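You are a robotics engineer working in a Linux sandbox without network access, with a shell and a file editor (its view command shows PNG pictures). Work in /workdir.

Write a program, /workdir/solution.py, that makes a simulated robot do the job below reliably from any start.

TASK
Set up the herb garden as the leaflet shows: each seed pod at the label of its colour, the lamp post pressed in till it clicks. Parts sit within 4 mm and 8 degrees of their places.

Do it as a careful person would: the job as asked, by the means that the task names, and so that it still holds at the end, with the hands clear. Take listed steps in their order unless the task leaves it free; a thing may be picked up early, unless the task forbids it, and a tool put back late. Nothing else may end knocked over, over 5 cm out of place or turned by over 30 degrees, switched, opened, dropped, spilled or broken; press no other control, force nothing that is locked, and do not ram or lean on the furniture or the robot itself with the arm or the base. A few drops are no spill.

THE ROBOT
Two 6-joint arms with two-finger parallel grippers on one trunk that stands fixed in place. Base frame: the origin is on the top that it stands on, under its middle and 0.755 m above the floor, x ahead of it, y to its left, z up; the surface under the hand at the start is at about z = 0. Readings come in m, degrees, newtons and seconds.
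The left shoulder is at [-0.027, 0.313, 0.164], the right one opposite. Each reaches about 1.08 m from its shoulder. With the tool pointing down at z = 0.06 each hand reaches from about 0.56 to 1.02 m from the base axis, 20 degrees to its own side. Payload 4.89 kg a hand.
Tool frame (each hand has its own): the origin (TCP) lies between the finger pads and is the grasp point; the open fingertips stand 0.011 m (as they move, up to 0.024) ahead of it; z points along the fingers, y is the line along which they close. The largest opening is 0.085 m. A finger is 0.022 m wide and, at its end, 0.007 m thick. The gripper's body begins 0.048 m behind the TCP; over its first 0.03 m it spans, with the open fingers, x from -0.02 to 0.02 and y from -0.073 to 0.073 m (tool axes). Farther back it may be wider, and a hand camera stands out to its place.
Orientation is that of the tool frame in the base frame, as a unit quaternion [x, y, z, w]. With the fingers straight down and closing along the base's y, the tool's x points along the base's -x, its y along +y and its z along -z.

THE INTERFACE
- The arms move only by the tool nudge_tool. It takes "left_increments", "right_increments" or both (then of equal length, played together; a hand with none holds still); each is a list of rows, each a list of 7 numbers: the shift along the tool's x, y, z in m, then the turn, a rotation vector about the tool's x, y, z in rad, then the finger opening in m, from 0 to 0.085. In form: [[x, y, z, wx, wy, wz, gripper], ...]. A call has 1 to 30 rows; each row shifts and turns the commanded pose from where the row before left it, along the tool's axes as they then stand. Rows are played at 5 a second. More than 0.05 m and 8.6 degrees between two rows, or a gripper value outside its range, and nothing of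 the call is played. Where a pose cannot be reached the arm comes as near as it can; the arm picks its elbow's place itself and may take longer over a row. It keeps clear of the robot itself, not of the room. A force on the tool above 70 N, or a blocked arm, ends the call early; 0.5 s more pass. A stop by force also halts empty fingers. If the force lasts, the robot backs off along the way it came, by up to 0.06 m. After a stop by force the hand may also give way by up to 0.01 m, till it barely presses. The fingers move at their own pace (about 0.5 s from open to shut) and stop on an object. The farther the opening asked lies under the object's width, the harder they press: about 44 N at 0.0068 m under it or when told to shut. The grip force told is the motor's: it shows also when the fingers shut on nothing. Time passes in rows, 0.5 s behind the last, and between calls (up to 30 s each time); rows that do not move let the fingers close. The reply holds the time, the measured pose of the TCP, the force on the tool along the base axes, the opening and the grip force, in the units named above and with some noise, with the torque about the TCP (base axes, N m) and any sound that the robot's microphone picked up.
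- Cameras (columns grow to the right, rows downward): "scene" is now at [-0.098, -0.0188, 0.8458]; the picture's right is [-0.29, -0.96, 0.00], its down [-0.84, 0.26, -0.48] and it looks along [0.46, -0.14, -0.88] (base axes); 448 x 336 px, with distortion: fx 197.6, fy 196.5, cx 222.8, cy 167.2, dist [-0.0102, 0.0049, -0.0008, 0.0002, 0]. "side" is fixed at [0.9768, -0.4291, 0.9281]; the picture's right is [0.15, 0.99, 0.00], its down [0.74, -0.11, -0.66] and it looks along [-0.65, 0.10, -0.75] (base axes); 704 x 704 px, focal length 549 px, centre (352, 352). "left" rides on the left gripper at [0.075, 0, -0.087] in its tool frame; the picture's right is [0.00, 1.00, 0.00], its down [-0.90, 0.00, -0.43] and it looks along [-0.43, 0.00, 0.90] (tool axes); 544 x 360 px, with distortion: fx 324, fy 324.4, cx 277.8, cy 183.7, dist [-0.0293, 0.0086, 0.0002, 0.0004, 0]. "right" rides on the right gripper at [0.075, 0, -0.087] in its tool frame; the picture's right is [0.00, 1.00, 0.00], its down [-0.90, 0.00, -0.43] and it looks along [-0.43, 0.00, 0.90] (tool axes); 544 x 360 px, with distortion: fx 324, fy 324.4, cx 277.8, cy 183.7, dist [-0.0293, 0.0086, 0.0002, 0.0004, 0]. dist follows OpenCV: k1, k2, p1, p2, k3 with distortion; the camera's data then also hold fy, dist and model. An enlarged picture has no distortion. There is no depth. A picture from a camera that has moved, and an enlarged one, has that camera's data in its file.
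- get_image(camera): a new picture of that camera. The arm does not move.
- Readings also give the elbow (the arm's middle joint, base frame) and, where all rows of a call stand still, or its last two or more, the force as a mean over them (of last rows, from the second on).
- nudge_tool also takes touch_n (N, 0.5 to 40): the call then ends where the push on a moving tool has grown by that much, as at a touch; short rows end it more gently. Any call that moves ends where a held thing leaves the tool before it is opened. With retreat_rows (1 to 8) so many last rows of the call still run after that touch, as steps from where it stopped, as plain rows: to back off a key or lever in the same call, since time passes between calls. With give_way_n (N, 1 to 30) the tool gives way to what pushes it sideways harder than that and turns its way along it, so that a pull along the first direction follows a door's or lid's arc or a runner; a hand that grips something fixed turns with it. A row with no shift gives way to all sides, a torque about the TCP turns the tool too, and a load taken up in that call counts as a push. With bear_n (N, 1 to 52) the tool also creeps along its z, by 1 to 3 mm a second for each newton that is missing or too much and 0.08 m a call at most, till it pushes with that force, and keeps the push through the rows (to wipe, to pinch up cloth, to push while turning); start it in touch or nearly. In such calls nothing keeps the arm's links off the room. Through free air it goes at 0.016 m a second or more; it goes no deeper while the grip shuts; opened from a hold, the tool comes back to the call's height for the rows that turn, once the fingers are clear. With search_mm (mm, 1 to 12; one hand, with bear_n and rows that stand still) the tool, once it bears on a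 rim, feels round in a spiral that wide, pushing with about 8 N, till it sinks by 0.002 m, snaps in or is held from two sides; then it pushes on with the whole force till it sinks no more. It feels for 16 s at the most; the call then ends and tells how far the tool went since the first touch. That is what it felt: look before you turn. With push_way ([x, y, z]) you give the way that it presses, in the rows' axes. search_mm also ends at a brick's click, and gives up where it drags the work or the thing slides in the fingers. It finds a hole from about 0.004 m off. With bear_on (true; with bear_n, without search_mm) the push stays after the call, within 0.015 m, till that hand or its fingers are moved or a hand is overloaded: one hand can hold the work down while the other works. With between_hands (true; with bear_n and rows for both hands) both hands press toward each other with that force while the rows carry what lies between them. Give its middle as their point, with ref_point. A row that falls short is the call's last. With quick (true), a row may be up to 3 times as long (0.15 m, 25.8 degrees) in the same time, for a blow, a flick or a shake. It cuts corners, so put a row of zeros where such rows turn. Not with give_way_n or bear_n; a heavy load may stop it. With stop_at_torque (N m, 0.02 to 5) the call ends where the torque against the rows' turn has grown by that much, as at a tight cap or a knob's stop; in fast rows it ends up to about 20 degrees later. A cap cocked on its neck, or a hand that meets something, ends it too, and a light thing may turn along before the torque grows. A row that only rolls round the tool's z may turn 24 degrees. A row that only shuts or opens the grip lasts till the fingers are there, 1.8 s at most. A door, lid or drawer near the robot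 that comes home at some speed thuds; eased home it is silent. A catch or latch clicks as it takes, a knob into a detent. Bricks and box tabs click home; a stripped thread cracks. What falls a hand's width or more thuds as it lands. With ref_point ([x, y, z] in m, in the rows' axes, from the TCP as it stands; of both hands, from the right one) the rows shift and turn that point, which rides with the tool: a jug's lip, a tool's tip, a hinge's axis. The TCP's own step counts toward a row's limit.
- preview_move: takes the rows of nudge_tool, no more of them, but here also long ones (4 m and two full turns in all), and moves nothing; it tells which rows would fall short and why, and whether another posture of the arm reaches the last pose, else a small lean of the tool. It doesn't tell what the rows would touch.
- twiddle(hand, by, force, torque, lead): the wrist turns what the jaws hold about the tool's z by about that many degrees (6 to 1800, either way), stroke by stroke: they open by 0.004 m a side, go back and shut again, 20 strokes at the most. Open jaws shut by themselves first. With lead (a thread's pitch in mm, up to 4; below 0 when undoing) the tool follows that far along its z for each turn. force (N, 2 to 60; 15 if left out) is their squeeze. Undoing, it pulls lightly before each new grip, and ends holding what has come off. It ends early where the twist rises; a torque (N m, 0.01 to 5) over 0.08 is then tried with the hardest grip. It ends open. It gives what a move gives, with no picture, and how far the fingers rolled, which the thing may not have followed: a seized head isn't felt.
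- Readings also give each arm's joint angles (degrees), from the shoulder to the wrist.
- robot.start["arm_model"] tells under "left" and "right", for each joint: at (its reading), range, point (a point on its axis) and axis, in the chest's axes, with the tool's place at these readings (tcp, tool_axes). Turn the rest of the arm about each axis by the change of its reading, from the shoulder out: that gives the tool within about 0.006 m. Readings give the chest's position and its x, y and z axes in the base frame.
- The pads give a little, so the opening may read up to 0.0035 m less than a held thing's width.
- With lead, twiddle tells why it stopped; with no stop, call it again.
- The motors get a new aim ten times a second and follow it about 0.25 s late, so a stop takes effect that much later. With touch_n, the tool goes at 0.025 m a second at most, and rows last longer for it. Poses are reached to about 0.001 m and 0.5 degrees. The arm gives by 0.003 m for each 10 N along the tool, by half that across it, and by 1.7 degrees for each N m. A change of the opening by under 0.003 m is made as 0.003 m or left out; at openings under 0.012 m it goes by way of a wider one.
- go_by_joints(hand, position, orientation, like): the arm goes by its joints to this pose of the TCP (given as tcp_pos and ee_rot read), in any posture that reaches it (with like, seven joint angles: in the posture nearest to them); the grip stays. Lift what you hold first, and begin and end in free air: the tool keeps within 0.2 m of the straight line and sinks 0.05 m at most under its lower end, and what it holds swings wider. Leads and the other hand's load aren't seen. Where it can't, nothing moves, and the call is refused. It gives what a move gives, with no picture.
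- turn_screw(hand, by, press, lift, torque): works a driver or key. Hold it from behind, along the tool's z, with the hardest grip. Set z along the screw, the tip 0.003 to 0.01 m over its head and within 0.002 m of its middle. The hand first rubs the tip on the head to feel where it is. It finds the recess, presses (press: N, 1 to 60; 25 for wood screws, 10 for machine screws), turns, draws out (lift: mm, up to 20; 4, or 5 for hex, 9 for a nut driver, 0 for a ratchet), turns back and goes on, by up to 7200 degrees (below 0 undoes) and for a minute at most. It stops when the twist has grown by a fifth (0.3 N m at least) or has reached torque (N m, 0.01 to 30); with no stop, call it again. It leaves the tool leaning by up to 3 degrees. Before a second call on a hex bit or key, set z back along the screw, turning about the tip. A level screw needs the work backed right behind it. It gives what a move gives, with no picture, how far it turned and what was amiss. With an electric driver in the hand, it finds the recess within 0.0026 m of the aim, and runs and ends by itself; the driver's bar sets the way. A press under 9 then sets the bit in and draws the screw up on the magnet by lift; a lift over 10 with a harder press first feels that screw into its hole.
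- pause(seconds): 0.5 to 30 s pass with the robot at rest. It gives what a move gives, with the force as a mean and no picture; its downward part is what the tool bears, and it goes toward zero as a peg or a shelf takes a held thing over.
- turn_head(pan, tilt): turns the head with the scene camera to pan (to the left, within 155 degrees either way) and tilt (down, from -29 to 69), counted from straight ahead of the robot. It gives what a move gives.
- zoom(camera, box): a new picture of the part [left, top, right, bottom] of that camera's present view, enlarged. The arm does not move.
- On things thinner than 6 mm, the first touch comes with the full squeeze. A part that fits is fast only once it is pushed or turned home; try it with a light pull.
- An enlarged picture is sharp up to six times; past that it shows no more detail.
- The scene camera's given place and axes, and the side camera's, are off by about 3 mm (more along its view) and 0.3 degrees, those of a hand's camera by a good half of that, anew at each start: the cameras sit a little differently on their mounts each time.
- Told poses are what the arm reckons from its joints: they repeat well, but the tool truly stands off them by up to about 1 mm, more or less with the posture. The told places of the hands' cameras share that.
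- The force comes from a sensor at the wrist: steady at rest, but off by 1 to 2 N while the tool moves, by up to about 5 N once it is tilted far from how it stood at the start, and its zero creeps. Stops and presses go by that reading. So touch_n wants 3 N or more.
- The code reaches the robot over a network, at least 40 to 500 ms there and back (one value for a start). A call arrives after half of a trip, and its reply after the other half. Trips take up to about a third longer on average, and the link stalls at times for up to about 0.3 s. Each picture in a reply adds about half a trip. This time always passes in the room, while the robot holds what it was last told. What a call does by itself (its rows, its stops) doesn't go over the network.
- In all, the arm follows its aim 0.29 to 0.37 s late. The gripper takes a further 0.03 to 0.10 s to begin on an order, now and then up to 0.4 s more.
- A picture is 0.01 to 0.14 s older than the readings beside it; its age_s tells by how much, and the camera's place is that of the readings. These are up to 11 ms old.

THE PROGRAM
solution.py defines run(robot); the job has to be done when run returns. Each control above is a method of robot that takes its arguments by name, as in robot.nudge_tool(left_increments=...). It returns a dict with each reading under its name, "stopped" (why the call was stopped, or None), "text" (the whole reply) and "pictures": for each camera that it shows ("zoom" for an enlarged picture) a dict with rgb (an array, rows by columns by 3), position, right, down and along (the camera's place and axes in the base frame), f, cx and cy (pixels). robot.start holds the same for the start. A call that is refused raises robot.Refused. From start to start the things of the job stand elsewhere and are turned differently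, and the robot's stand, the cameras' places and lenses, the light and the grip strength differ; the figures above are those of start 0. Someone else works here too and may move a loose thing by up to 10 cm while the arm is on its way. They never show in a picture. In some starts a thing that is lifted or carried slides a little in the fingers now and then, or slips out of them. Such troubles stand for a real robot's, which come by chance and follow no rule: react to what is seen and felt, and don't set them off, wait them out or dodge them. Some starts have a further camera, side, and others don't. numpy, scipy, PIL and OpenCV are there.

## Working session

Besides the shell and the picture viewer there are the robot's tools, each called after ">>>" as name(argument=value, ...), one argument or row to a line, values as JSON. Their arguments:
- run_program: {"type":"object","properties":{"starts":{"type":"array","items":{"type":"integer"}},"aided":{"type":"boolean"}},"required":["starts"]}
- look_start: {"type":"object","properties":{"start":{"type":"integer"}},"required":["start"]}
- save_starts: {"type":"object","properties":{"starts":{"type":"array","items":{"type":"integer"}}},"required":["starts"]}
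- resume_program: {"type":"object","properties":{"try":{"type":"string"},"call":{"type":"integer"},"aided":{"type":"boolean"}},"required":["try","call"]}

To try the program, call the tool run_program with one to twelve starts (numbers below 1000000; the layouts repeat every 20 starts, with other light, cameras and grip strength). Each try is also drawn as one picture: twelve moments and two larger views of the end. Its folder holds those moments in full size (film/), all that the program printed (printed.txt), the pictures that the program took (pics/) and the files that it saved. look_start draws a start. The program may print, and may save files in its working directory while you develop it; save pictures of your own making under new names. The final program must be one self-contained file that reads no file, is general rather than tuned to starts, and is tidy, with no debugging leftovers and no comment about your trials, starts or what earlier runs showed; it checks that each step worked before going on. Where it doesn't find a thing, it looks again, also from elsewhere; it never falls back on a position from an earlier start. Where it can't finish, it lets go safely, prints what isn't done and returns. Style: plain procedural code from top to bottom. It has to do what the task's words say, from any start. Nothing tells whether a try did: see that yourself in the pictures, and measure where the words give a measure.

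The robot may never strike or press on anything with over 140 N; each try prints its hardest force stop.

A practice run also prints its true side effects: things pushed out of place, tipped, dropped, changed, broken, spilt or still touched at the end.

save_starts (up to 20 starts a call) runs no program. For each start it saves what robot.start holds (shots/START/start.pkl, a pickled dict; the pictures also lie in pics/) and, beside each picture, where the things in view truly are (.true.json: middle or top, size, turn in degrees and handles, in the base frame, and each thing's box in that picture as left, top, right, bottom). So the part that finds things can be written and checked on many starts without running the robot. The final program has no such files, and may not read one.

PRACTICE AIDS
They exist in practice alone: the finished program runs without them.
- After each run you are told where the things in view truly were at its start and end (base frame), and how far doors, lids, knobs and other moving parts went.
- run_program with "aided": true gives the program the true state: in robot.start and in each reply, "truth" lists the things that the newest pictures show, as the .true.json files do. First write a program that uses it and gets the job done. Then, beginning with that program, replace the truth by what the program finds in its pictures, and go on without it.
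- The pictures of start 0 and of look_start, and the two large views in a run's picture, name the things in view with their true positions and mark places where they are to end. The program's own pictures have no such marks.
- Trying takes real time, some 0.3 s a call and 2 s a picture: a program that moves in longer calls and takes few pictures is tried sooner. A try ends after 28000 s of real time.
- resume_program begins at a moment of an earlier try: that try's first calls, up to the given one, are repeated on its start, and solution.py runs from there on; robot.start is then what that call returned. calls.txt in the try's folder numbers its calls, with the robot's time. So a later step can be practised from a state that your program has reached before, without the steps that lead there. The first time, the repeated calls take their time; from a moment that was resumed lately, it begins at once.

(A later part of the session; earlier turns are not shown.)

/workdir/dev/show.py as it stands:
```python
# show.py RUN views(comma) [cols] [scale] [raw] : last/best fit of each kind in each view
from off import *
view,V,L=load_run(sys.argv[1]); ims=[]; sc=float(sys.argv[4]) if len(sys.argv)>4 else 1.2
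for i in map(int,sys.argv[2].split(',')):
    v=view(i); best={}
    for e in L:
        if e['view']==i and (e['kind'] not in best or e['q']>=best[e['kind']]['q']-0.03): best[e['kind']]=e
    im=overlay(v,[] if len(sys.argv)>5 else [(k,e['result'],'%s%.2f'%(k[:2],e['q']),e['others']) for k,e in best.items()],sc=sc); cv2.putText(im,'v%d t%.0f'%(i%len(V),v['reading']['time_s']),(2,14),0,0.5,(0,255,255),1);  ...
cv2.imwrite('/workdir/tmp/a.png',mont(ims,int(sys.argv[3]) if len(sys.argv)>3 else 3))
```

>>> run_program(
  starts=[0,1,3,6,9,10],
)

```text
start 0: the program ran to its end; ended at 370 s after 225 calls; force stops 0; side effects: none; picture: runs/015_start0/film.png
truly, at the start (base frame, m): herb garden tank middle [0.334, -0.156, 0.038], turned -88.0 degrees; water circulator middle [0.25, 0.067, 0.025], turned 0.0 degrees; planting deck middle [0.375, 0.231, 0.019], turned -180.0 degrees; water gauge middle [0.315, 0.067, 0.039], turned -90.0 degrees; net basket middle [0.247, -0.38, 0.03], turned -90.0 degrees; sprouting dome middle [0.247, -0.55, 0.024], turned -90.0 degrees; net basket middle [0.311, -0.38, 0.03], turned -90.0 degrees; sprouting dome middle [0.311, -0.55, 0.024], turned -90.0 degrees; net basket middle [0.375, -0.38, 0.03], turned -90.0 degrees; sprouting dome middle [0.375, -0.55, 0.024], turned -90.0 degrees; net basket middle [0.439, -0.38, 0.03], turned -90.0 degrees; sprouting dome middle [0.439, -0.55, 0.024], turned -90.0 degrees; net basket middle [0.503, -0.38, 0.03], turned -90.0 degrees; sprouting dome middle [0.503, -0.55, 0.024], turned -90.0 degrees; green seed pod middle [0.439, -0.465, 0.034], turned -90.0 degrees; yellow seed pod middle [0.247, -0.465, 0.034], turned -90.0 degrees
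truly, at the end (base frame, m): herb garden tank middle [0.334, -0.156, 0.038], turned -88.0 degrees; water circulator middle [0.307, -0.062, 0.027], turned -89.0 degrees; planting deck middle [0.322, -0.156, 0.082], turned -88.0 degrees; water gauge middle [0.312, -0.24, 0.064], turned -103.0 degrees; net basket middle [0.342, -0.212, 0.071], turned -148.0 degrees; sprouting dome middle [0.247, -0.55, 0.024], turned -90.0 degrees; net basket middle [0.309, -0.345, 0.027], turned -50.0 degrees; sprouting dome middle [0.311, -0.55, 0.024], turned -90.0 degrees; net basket middle [0.34, -0.157, 0.071], turned -107.0 degrees; sprouting dome middle [0.375, -0.55, 0.024], turned -90.0 degrees; net basket middle [0.338, -0.101, 0.071], turned -133.0 degrees; sprouting dome middle [0.439, -0.55, 0.024], turned -90.0 degrees; net basket middle [0.337, -0.044, 0.071], turned -88.0 degrees; sprouting dome middle [0.503, -0.55, 0.024], turned -90.0 degrees; green seed pod middle [0.439, -0.465, 0.034], turned -90.0 degrees; yellow seed pod middle [0.247, -0.465, 0.034], turned -90.0 degrees
Stopped: the basket 5 was not found. Not done: basket 5, pod 1, pod 2, pod 3, pod 4, pod 5 | cpu 34 views 54

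start 1: the program ran to its end; ended at 531 s after 291 calls; force stops 0; side effects: garden dill is still touched; picture: runs/015_start1/film.png
truly, at the start (base frame, m): herb garden tank middle [0.287, -0.16, 0.038], turned 33.0 degrees; water circulator middle [0.25, 0.067, 0.025], turned 0.0 degrees; planting deck middle [0.375, 0.231, 0.019], turned -180.0 degrees; water gauge middle [0.315, 0.067, 0.039], turned -90.0 degrees; net basket middle [0.247, -0.38, 0.03], turned -90.0 degrees; sprouting dome middle [0.247, -0.55, 0.024], turned -90.0 degrees; net basket middle [0.311, -0.359, 0.03], turned -118.0 degrees; sprouting dome middle [0.311, -0.55, 0.024], turned -90.0 degrees; net basket middle [0.375, -0.38, 0.03], turned -90.0 degrees; sprouting dome middle [0.375, -0.55, 0.024], turned -90.0 degrees; net basket middle [0.439, -0.38, 0.03], turned -90.0 degrees; sprouting dome middle [0.439, -0.55, 0.024], turned -90.0 degrees; net basket middle [0.503, -0.38, 0.03], turned -90.0 degrees; sprouting dome middle [0.503, -0.55, 0.024], turned -90.0 degrees; green seed pod middle [0.439, -0.465, 0.034], turned -90.0 degrees; yellow seed pod middle [0.247, -0.465, 0.034], turned -90.0 degrees
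truly, at the end (base frame, m): herb garden tank middle [0.287, -0.16, 0.038], turned 33.0 degrees; water circulator middle [0.22, -0.232, 0.027], turned -148.0 degrees; planting deck middle [0.294, -0.171, 0.082], turned 33.0 degrees; water gauge middle [0.372, -0.137, 0.064], turned -73.0 degrees; net basket middle [0.378, -0.096, 0.071], turned -58.0 degrees; sprouting dome middle [0.247, -0.55, 0.024], turned -90.0 degrees; net basket middle [0.331, -0.126, 0.071], turned -115.0 degrees; sprouting dome middle [0.311, -0.55, 0.024], turned -90.0 degrees; net basket middle [0.284, -0.156, 0.071], turned -87.0 degrees; sprouting dome middle [0.375, -0.55, 0.024], turned -90.0 degrees; net basket middle [0.235, -0.186, 0.071], turned -87.0 degrees; sprouting dome middle [0.439, -0.55, 0.024], turned -90.0 degrees; net basket middle [0.189, -0.216, 0.071], turned -87.0 degrees; sprouting dome middle [0.503, -0.55, 0.024], turned -90.0 degrees; green seed pod middle [0.189, -0.215, 0.079], turned -87.0 degrees; yellow seed pod middle [0.229, -0.187, 0.122], turned -72.0 degrees
Stopped: the pod 2 did not go in. Not done: pod 2, pod 3, pod 4, pod 5, dome 1, dome 2, do | cpu 37 views 68

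start 3: the program ran to its end; ended at 463 s after 279 calls; force stops 0; side effects: garden dill is still touched; picture: runs/015_start3/film.png
truly, at the start (base frame, m): herb garden tank middle [0.33, -0.142, 0.038], turned -88.0 degrees; water circulator middle [0.244, 0.079, 0.025], turned 3.0 degrees; planting deck middle [0.36, 0.25, 0.019], turned -177.0 degrees; water gauge middle [0.353, 0.059, 0.039], turned 104.0 degrees; net basket middle [0.247, -0.38, 0.03], turned -90.0 degrees; sprouting dome middle [0.247, -0.55, 0.024], turned -90.0 degrees; net basket middle [0.313, -0.411, 0.03], turned 73.0 degrees; sprouting dome middle [0.311, -0.55, 0.024], turned -90.0 degrees; net basket middle [0.375, -0.38, 0.03], turned -90.0 degrees; sprouting dome middle [0.375, -0.55, 0.024], turned -90.0 degrees; net basket middle [0.439, -0.38, 0.03], turned -90.0 degrees; sprouting dome middle [0.439, -0.55, 0.024], turned -90.0 degrees; net basket middle [0.503, -0.38, 0.03], turned -90.0 degrees; sprouting dome middle [0.503, -0.55, 0.024], turned -90.0 degrees; green seed pod middle [0.439, -0.465, 0.034], turned -90.0 degrees; yellow seed pod middle [0.247, -0.465, 0.034], turned -90.0 degrees
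truly, at the end (base frame, m): herb garden tank middle [0.33, -0.142, 0.038], turned -88.0 degrees; water circulator middle [0.303, -0.047, 0.027], turned -89.0 degrees; planting deck middle [0.318, -0.142, 0.082], turned -88.0 degrees; water gauge middle [0.308, -0.227, 0.064], turned 90.0 degrees; net basket middle [0.339, -0.254, 0.071], turned -134.0 degrees; sprouting dome middle [0.247, -0.55, 0.024], turned -90.0 degrees; net basket middle [0.338, -0.198, 0.071], turned 89.0 degrees; sprouting dome middle [0.311, -0.55, 0.024], turned -90.0 degrees; net basket middle [0.336, -0.142, 0.071], turned -134.0 degrees; sprouting dome middle [0.375, -0.55, 0.024], turned -90.0 degrees; net basket middle [0.333, -0.086, 0.071], turned -104.0 degrees; sprouting dome middle [0.439, -0.55, 0.024], turned -90.0 degrees; net basket middle [0.334, -0.029, 0.071], turned -88.0 degrees; sprouting dome middle [0.503, -0.55, 0.024], turned -90.0 degrees; green seed pod middle [0.332, -0.03, 0.079], turned -88.0 degrees; yellow seed pod middle [0.323, -0.086, 0.123], turned -79.0 degrees
Stopped: the pod 2 did not go in. Not done: pod 2, pod 3, pod 4, pod 5, dome 1, dome 2, do | cpu 29 views 65

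start 6: the program ran to its end; ended at 432 s after 285 calls; force stops 0; side effects: garden dill is still touched; picture: runs/015_start6/film.png
truly, at the start (base frame, m): herb garden tank middle [0.362, -0.15, 0.038], turned 8.0 degrees; water circulator middle [0.25, 0.067, 0.025], turned 0.0 degrees; planting deck middle [0.375, 0.231, 0.019], turned -180.0 degrees; water gauge middle [0.318, 0.041, 0.039], turned 136.0 degrees; net basket middle [0.247, -0.38, 0.03], turned -90.0 degrees; sprouting dome middle [0.247, -0.55, 0.024], turned -90.0 degrees; net basket middle [0.311, -0.38, 0.03], turned -90.0 degrees; sprouting dome middle [0.311, -0.55, 0.024], turned -90.0 degrees; net basket middle [0.375, -0.38, 0.03], turned -90.0 degrees; sprouting dome middle [0.375, -0.55, 0.024], turned -90.0 degrees; net basket middle [0.439, -0.38, 0.03], turned -90.0 degrees; sprouting dome middle [0.439, -0.55, 0.024], turned -90.0 degrees; net basket middle [0.503, -0.38, 0.03], turned -90.0 degrees; sprouting dome middle [0.503, -0.55, 0.024], turned -90.0 degrees; green seed pod middle [0.439, -0.465, 0.034], turned -90.0 degrees; yellow seed pod middle [0.247, -0.465, 0.034], turned -90.0 degrees
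truly, at the end (base frame, m): herb garden tank middle [0.362, -0.15, 0.038], turned 8.0 degrees; water circulator middle [0.271, -0.188, 0.027], turned 8.0 degrees; planting deck middle [0.364, -0.162, 0.082], turned 8.0 degrees; water gauge middle [0.449, -0.164, 0.064], turned 128.0 degrees; net basket middle [0.473, -0.13, 0.071], turned -80.0 degrees; sprouting dome middle [0.247, -0.55, 0.024], turned -90.0 degrees; net basket middle [0.417, -0.137, 0.071], turned -97.0 degrees; sprouting dome middle [0.311, -0.55, 0.024], turned -90.0 degrees; net basket middle [0.362, -0.145, 0.071], turned -97.0 degrees; sprouting dome middle [0.375, -0.55, 0.024], turned -90.0 degrees; net basket middle [0.306, -0.152, 0.071], turned -97.0 degrees; sprouting dome middle [0.439, -0.55, 0.024], turned -90.0 degrees; net basket middle [0.251, -0.16, 0.071], turned -97.0 degrees; sprouting dome middle [0.503, -0.55, 0.024], turned -90.0 degrees; green seed pod middle [0.251, -0.159, 0.079], turned -97.0 degrees; yellow seed pod middle [0.299, -0.151, 0.122], turned -97.0 degrees
Stopped: the pod 2 did not go in. Not done: pod 2, pod 3, pod 4, pod 5, dome 1, dome 2, do | cpu 31 views 67

start 9: the program ran to its end; ended at 456 s after 272 calls; force stops 0; side effects: none; picture: runs/015_start9/film.png
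truly, at the start (base frame, m): herb garden tank middle [0.354, -0.118, 0.038], turned -175.0 degrees; water circulator middle [0.25, 0.067, 0.025], turned 0.0 degrees; planting deck middle [0.375, 0.231, 0.019], turned -180.0 degrees; water gauge middle [0.352, 0.052, 0.039], turned 105.0 degrees; net basket middle [0.247, -0.38, 0.03], turned -90.0 degrees; sprouting dome middle [0.247, -0.55, 0.024], turned -90.0 degrees; net basket middle [0.346, -0.4, 0.03], turned -147.0 degrees; sprouting dome middle [0.311, -0.55, 0.024], turned -90.0 degrees; net basket middle [0.334, -0.311, 0.024], turned -127.0 degrees; sprouting dome middle [0.375, -0.55, 0.024], turned -90.0 degrees; net basket middle [0.439, -0.38, 0.03], turned -90.0 degrees; sprouting dome middle [0.439, -0.55, 0.024], turned -90.0 degrees; net basket middle [0.503, -0.38, 0.03], turned -90.0 degrees; sprouting dome middle [0.503, -0.55, 0.024], turned -90.0 degrees; green seed pod middle [0.439, -0.465, 0.034], turned -90.0 degrees; yellow seed pod middle [0.247, -0.465, 0.034], turned -90.0 degrees
truly, at the end (base frame, m): herb garden tank middle [0.354, -0.118, 0.038], turned -175.0 degrees; water circulator middle [0.447, -0.085, 0.027], turned 5.0 degrees; planting deck middle [0.354, -0.106, 0.082], turned -175.0 degrees; water gauge middle [0.27, -0.101, 0.064], turned 110.0 degrees; net basket middle [0.243, -0.133, 0.071], turned -86.0 degrees; sprouting dome middle [0.247, -0.55, 0.024], turned -90.0 degrees; net basket middle [0.356, -0.124, 0.071], turned -141.0 degrees; sprouting dome middle [0.311, -0.55, 0.024], turned -90.0 degrees; net basket middle [0.3, -0.128, 0.071], turned -137.0 degrees; sprouting dome middle [0.375, -0.55, 0.024], turned -90.0 degrees; net basket middle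 [0.411, -0.119, 0.071], turned -85.0 degrees; sprouting dome middle [0.439, -0.55, 0.024], turned -90.0 degrees; net basket middle [0.467, -0.115, 0.071], turned -85.0 degrees; sprouting dome middle [0.503, -0.55, 0.024], turned -90.0 degrees; green seed pod middle [0.467, -0.114, 0.079], turned -85.0 degrees; yellow seed pod middle [0.152, -0.519, 0.011], turned -127.0 degrees
Stopped: the pod 2 was not found. Not done: pod 2, pod 3, pod 4, pod 5, dome 1, dome 2, do | cpu 32 views 65

start 10: the program ran to its end; ended at 411 s after 277 calls; force stops 0; side effects: garden dill is still touched; picture: runs/015_start10/film.png
truly, at the start (base frame, m): herb garden tank middle [0.305, -0.148, 0.038], turned -153.0 degrees; water circulator middle [0.25, 0.067, 0.025], turned 0.0 degrees; planting deck middle [0.375, 0.231, 0.019], turned -180.0 degrees; water gauge middle [0.315, 0.067, 0.039], turned -90.0 degrees; net basket middle [0.247, -0.38, 0.03], turned -90.0 degrees; sprouting dome middle [0.247, -0.55, 0.024], turned -90.0 degrees; net basket middle [0.311, -0.38, 0.03], turned -90.0 degrees; sprouting dome middle [0.311, -0.55, 0.024], turned -90.0 degrees; net basket middle [0.375, -0.38, 0.03], turned -90.0 degrees; sprouting dome middle [0.375, -0.55, 0.024], turned -90.0 degrees; net basket middle [0.439, -0.38, 0.03], turned -90.0 degrees; sprouting dome middle [0.439, -0.55, 0.024], turned -90.0 degrees; net basket middle [0.503, -0.38, 0.03], turned -90.0 degrees; sprouting dome middle [0.503, -0.55, 0.024], turned -90.0 degrees; green seed pod middle [0.439, -0.465, 0.034], turned -90.0 degrees; yellow seed pod middle [0.247, -0.465, 0.034], turned -90.0 degrees
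truly, at the end (base frame, m): herb garden tank middle [0.305, -0.148, 0.038], turned -153.0 degrees; water circulator middle [0.379, -0.083, 0.027], turned 27.0 degrees; planting deck middle [0.299, -0.137, 0.082], turned -153.0 degrees; water gauge middle [0.219, -0.165, 0.064], turned -78.0 degrees; net basket middle [0.208, -0.205, 0.071], turned -63.0 degrees; sprouting dome middle [0.247, -0.55, 0.024], turned -90.0 degrees; net basket middle [0.258, -0.178, 0.071], turned -93.0 degrees; sprouting dome middle [0.311, -0.55, 0.024], turned -90.0 degrees; net basket middle [0.307, -0.153, 0.071], turned -92.0 degrees; sprouting dome middle [0.375, -0.55, 0.024], turned -90.0 degrees; net basket middle [0.356, -0.127, 0.071], turned -93.0 degrees; sprouting dome middle [0.439, -0.55, 0.024], turned -90.0 degrees; net basket middle [0.408, -0.102, 0.071], turned -93.0 degrees; sprouting dome middle [0.503, -0.55, 0.024], turned -90.0 degrees; green seed pod middle [0.407, -0.102, 0.079], turned -93.0 degrees; yellow seed pod middle [0.349, -0.127, 0.122], turned -92.0 degrees
Stopped: the pod 2 did not go in. Not done: pod 2, pod 3, pod 4, pod 5, dome 1, dome 2, do | cpu 31 views 65
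```

```bash
cd /workdir
grep -h -E "SLID|LOST|left the tool|heard|felt" runs/015_*/log.txt | cut -c1-200 | head -30; for k in 6 9; do echo == $k; sed -n '/^pod 2/,$p' runs/015_start$k/log.txt | cut -c1-230 | head -22; done; echo == 0; sed -n '/^basket 5/,$p' runs/015_start0/log.txt | cut -c1-230 | head -12
```

```text
  . in hand [-0.04 -0.01 -0.24 -0.04 -0.05 -0.  ] 0.73 SLID [ 0.53 -0.03 -1.18  0.11  0.73 -0.  ] 0.87 (v36 t265)
    [right t=297] [ 312.8 -379.3  177.8] [0.1, 0.0, 0.3] stopped in row 4 (right hand): the held thing left the tool; the commanded pose is now the measured one
  . LOST (v40 t297)
    [left t=53] [249.5  67.1  79.9] [0.6, 0.4, -0.2] stopped in row 4 (left hand): the held thing left the tool; the commanded pose is now the measured one
  . LOST (v6 t60)
  . in hand [-0.37  0.46  0.    0.    0.06 -0.01] 0.67 SLID [ -0.34   0.46   0.17  -0.02 -13.32  -0.02] 0.92 (v60 t492)
  . in hand [-0.36 -0.   -0.03  0.    0.01  0.  ] 0.71 SLID [ 0.88  0.04 -1.59 -0.01  0.37 -0.01] 0.82 (v66 t522)
  . in hand [ 0.02  0.41  0.03  0.27 -0.13  0.01] 0.69 SLID [-1.43  0.64  2.09  0.75  0.19 -0.  ] 0.8 (v17 t122)
  . in hand [ 0.04 -0.04  0.01 -0.01  0.07 -0.01] 0.63 SLID [ -0.37  -0.04   0.89   0.   -13.35   0.  ] 0.96 (v57 t382)
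  . in hand [ 0.39  0.21 -0.01 -0.01 -0.14  0.58] 0.19 SLID [ 0.98 -0.3   6.08 -0.37  0.18 -0.11] 0.81 (v12 t95)
  . in hand [ 0.58  0.35 -0.06 -0.02 -0.01  0.  ] 0.68 SLID [ 1.08  0.35 -0.89 -0.06  0.88  0.01] 0.83 (v36 t277)
  . in hand [-0.04  0.69  0.01 -0.05  0.11 -0.07] 0.68 SLID [ -0.62   0.58   1.06  -0.04 -13.21  -0.01] 0.88 (v57 t427)
  . in hand [-0.17 -0.41  0.01  0.01  0.    0.02] 0.67 SLID [-1.36 -0.43  1.6   0.06 -3.83  0.03] 0.92 (v63 t455)
  . in hand [-0.26  0.6  -0.22  0.01 -0.06 -0.  ] 0.7 SLID [ 0.4   0.67 -1.3  -0.14  0.75  0.01] 0.83 (v26 t191)
  . in hand [-0.18  0.21 -0.2   0.03 -0.12 -0.  ] 0.7 SLID [ 0.39  0.23 -1.08  0.18  0.52  0.  ] 0.82 (v31 t224)
  . in hand [ 0.    0.41  0.02  0.    0.07 -0.  ] 0.61 SLID [ -0.42   0.42   0.86  -0.02 -13.34  -0.01] 0.92 (v59 t401)
  . in hand [-0.14 -0.27 -0.26  0.01 -0.09 -0.  ] 0.7 SLID [ 0.41 -0.28 -1.2   0.16  0.68 -0.01] 0.86 (v36 t268)
  . in hand [-0.05  0.54 -0.25 -0.   -0.1  -0.  ] 0.7 SLID [ 0.42  0.62 -1.04 -0.03  0.52  0.  ] 0.8 (v41 t304)
    [right t=430] [ 298.1 -420.8  198.5] [-1.0, -0.1, -1.0] heard: thud | stopped in row 8 (right hand): the held thing left the tool; the commanded pose is now the measured one
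  . LOST (v58 t430)
== 6
pod 2
  . seen pod(504,-465)0.88 pod(376,-464)0.80 pod(248,-465)0.71 pod(312,-465)0.65 dom(312,-549)0.68 dom(248,-550)0.62 dom(440,-550)0.54 dom(376,-550)0.53 dom(504,-549)0.52 (v57 t386)
  . plan pod at [ 247.57 -465.04    6.09] lean, room [20.    8.    5.96] turns 38.08 -26.51 (v57 t386)
  . hover pod [ 247.95 -464.84    6.22] moved [ 0.38  0.21  0.12 -0.04  0.05 -0.04] 0.91 (v58 t391)
  . grip 24.9 17.2 [ 0.03 -0.42  0.03  0.05 -0.05  0.04] [1.0, -1.8, -0.1] (v58 t396)
  . in hand [ 0.    0.41  0.02  0.    0.07 -0.  ] 0.61 SLID [ -0.42   0.42   0.86  -0.02 -13.34  -0.01] 0.92 (v59 t401)
  . garden [-0.2   0.21 -0.   -0.   -0.01  0.17] 0.84 (v59 t401)
  . in hand [-0.1   0.21  0.21 -0.    0.04 -0.01] 0.98 0.98 (v60 t403)
  . mark deck [ 0.  0. -0.  0. -0. -0.] 0.0 (v60 t403)
    [right t=408] [ 315.  -153.2  163.6] [1.3, -2.3, 0.7] stopped in row 6 (right hand): TOUCH
  .   at 39 [ 0.17  0.27 41.05 -0.03  0.08 -0.16] [1.3, -2.3, 0.7] (v60 t408)
  . in hand [ 0.04 -0.11 -0.    0.    0.    0.  ] 0.86 0.86 (v61 t409)
  . garden [-0.25 -0.02  0.   -0.   -0.    0.03] 1.0 (v61 t409)
  . in hand [-0.31 -0.15  0.08  0.    0.02  0.01] 0.98 0.98 (v62 t410)
  . mark deck [ 0.  0. -0.  0. -0. -0.] 0.0 (v62 t410)
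    [right t=416] [ 313.9 -153.3  163.5] [1.1, -2.4, 0.6] stopped in row 6 (right hand): TOUCH
  .   at 39 [-0.51 -0.13 40.74 -0.04  0.1  -0.2 ] [1.1, -2.4, 0.6] (v62 t416)
  . in hand [ 0.09  0.22  0.02 -0.    0.   -0.01] 0.86 0.86 (v63 t417)
  . garden [ 0.26  0.1  -0.   -0.   -0.   -0.03] 1.0 (v63 t417)
  . in hand [-0.09 -0.35  0.07  0.    0.02  0.02] 1.0 1.0 (v64 t418)
  . mark deck [ 0.  0.  0. -0.  0.  0.] 0.0 (v64 t418)
    [right t=423] [ 314.9 -153.4  163.5] [1.1, -2.6, 0.1] stopped in row 6 (right hand): TOUCH
== 9
pod 2
  . seen pod(504,-465)0.89 pod(376,-465)0.83 pod(313,-466)0.73 pod(248,-466)0.73 dom(248,-551)0.64 dom(377,-550)0.58 dom(313,-551)0.58 dom(505,-550)0.55 dom(440,-551)0.54 (v57 t416)
  . plan pod at [ 247.78 -466.01    6.02] lean, room [20.    8.    5.96] turns 38.22 -15.71 (v57 t416)
  . hover pod [ 248.43 -465.09    6.27] moved [ 0.65  0.91  0.25 -0.03  0.04 -0.01] 0.91 (v58 t420)
  . grip 24.8 18.7 [-0.32  0.05  0.65  0.2  -0.15 -0.12] [-1.4, -0.1, -0.2] (v58 t426)
    [right t=430] [ 298.1 -420.8  198.5] [-1.0, -0.1, -1.0] heard: thud | stopped in row 8 (right hand): the held thing left the tool; the commanded pose is now the measured one
  . LOST (v58 t430)
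  . seen pod(504,-465)0.89 pod(376,-465)0.82 pod(312,-466)0.65 dom(313,-551)0.65 dom(377,-550)0.60 dom(505,-550)0.59 dom(248,-551)0.58 dom(440,-551)0.54 (v60 t435)
  . seen pod(506,-466)0.91 pod(377,-466)0.80 pod(312,-466)0.75 dom(378,-552)0.52 dom(506,-550)0.51 dom(314,-552)0.51 dom(442,-549)0.48 dom(251,-552)0.47 (v61 t440)
  . seen pod(505,-465)0.84 pod(312,-466)0.80 pod(376,-465)0.77 dom(442,-549)0.57 dom(310,-550)0.53 dom(378,-548)0.51 dom(505,-550)0.49 (v62 t447)
  . seen pod(312,-466)0.81 pod(376,-466)0.80 pod(505,-465)0.68 dom(376,-551)0.72 dom(312,-551)0.68 dom(441,-550)0.56 dom(505,-550)0.46 (v63 t451)
  . seen pod(313,-465)0.90 pod(377,-465)0.90 dom(441,-550)0.70 dom(377,-550)0.69 dom(249,-550)0.68 dom(313,-550)0.58 (v64 t455)
Stopped: the pod 2 was not found. Not done: pod 2, pod 3, pod 4, pod 5, dome 1, dome 2, dome 3, dome 4, dome 5, post, lamp
== 0
basket 5
  . seen pod(439,-465)0.90 pod(375,-465)0.88 pod(503,-465)0.87 pod(247,-465)0.74 pod(311,-465)0.63 dom(247,-550)0.71 dom(375,-549)0.62 dom(311,-550)0.62 dom(439,-550)0.46 dom(503,-550)0.46 (v49 t349)
  . seen pod(504,-465)0.90 pod(247,-466)0.77 pod(375,-466)0.76 pod(439,-466)0.74 pod(311,-466)0.73 dom(312,-551)0.54 dom(376,-551)0.50 dom(250,-551)0.49 (v50 t353)
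  . seen pod(503,-464)0.88 pod(247,-465)0.86 pod(375,-464)0.83 pod(311,-465)0.82 pod(439,-464)0.73 dom(440,-548)0.68 dom(309,-549)0.60 dom(377,-554)0.59 dom(503,-550)0.49 (v51 t360)
  . seen pod(311,-466)0.82 pod(375,-466)0.78 pod(503,-465)0.69 pod(439,-465)0.63 dom(311,-551)0.69 dom(375,-550)0.65 dom(440,-550)0.62 (v52 t365)
  . seen pod(311,-464)0.93 pod(247,-465)0.92 pod(375,-465)0.88 pod(439,-464)0.87 dom(439,-549)0.74 dom(247,-550)0.67 dom(311,-550)0.67 dom(375,-549)0.67 (v53 t369)
Stopped: the basket 5 was not found. Not done: basket 5, pod 1, pod 2, pod 3, pod 4, pod 5, dome 1, dome 2, dome 3, dome 4, dome 5, post, lamp
```

```bash
cd /workdir && grep -E "LOST|left the tool|0\.[01][0-9]? SLID" runs/015_*/log.txt | cut -c1-150; python3 dev/show.py 015_start6 58,59,60 3 1.05
```

```text
runs/015_start0/log.txt:    [right t=297] [ 312.8 -379.3  177.8] [0.1, 0.0, 0.3] stopped in row 4 (right hand): the held thing left the tool; the comm
runs/015_start0/log.txt:  . LOST (v40 t297)
runs/015_start1/log.txt:    [left t=53] [249.5  67.1  79.9] [0.6, 0.4, -0.2] stopped in row 4 (left hand): the held thing left the tool; the commanded
runs/015_start1/log.txt:  . LOST (v6 t60)
runs/015_start3/log.txt:  . in hand [ 0.39  0.21 -0.01 -0.01 -0.14  0.58] 0.19 SLID [ 0.98 -0.3   6.08 -0.37  0.18 -0.11] 0.81 (v12 t95)
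runs/015_start9/log.txt:    [right t=430] [ 298.1 -420.8  198.5] [-1.0, -0.1, -1.0] heard: thud | stopped in row 8 (right hand): the held thing left t
runs/015_start9/log.txt:  . LOST (v58 t430)
```

View /workdir/tmp/a.png

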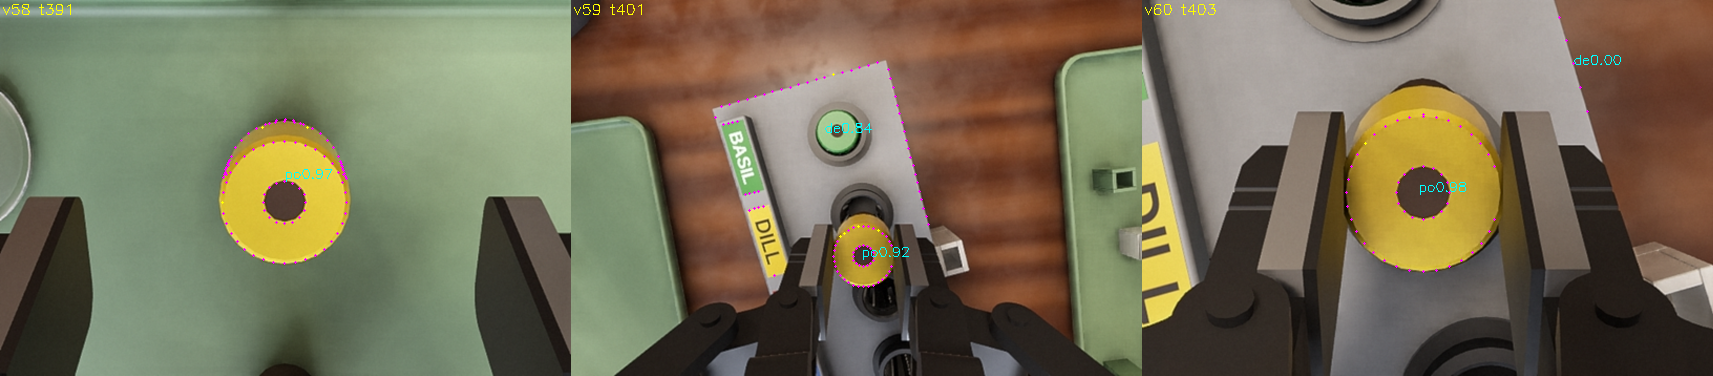

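```bash
cd /workdir
ls -l --time-style=full-iso runs/015_*/log.txt | cut -c30-; python3 dev/show.py 015_start0 49,50,5 3 1.05 raw; cp tmp/a.png tmp/b.png; python3 dev/show.py 015_start9 60,64,15 3 1.05 raw; python3 -c "
import cv2,numpy as np
cv2.imwrite('/workdir/tmp/a.png',np.vstack([cv2.imread('/workdir/tmp/b.png'),cv2.imread('/workdir/tmp/a.png')]))"
```

```text
2 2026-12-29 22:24:46.591708709 +0000 runs/015_start0/log.txt
6 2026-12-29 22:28:07.469115517 +0000 runs/015_start1/log.txt
8 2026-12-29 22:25:59.626645967 +0000 runs/015_start10/log.txt
5 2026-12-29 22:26:48.223414417 +0000 runs/015_start3/log.txt
6 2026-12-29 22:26:35.329027804 +0000 runs/015_start6/log.txt
4 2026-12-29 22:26:41.494456514 +0000 runs/015_start9/log.txt
```

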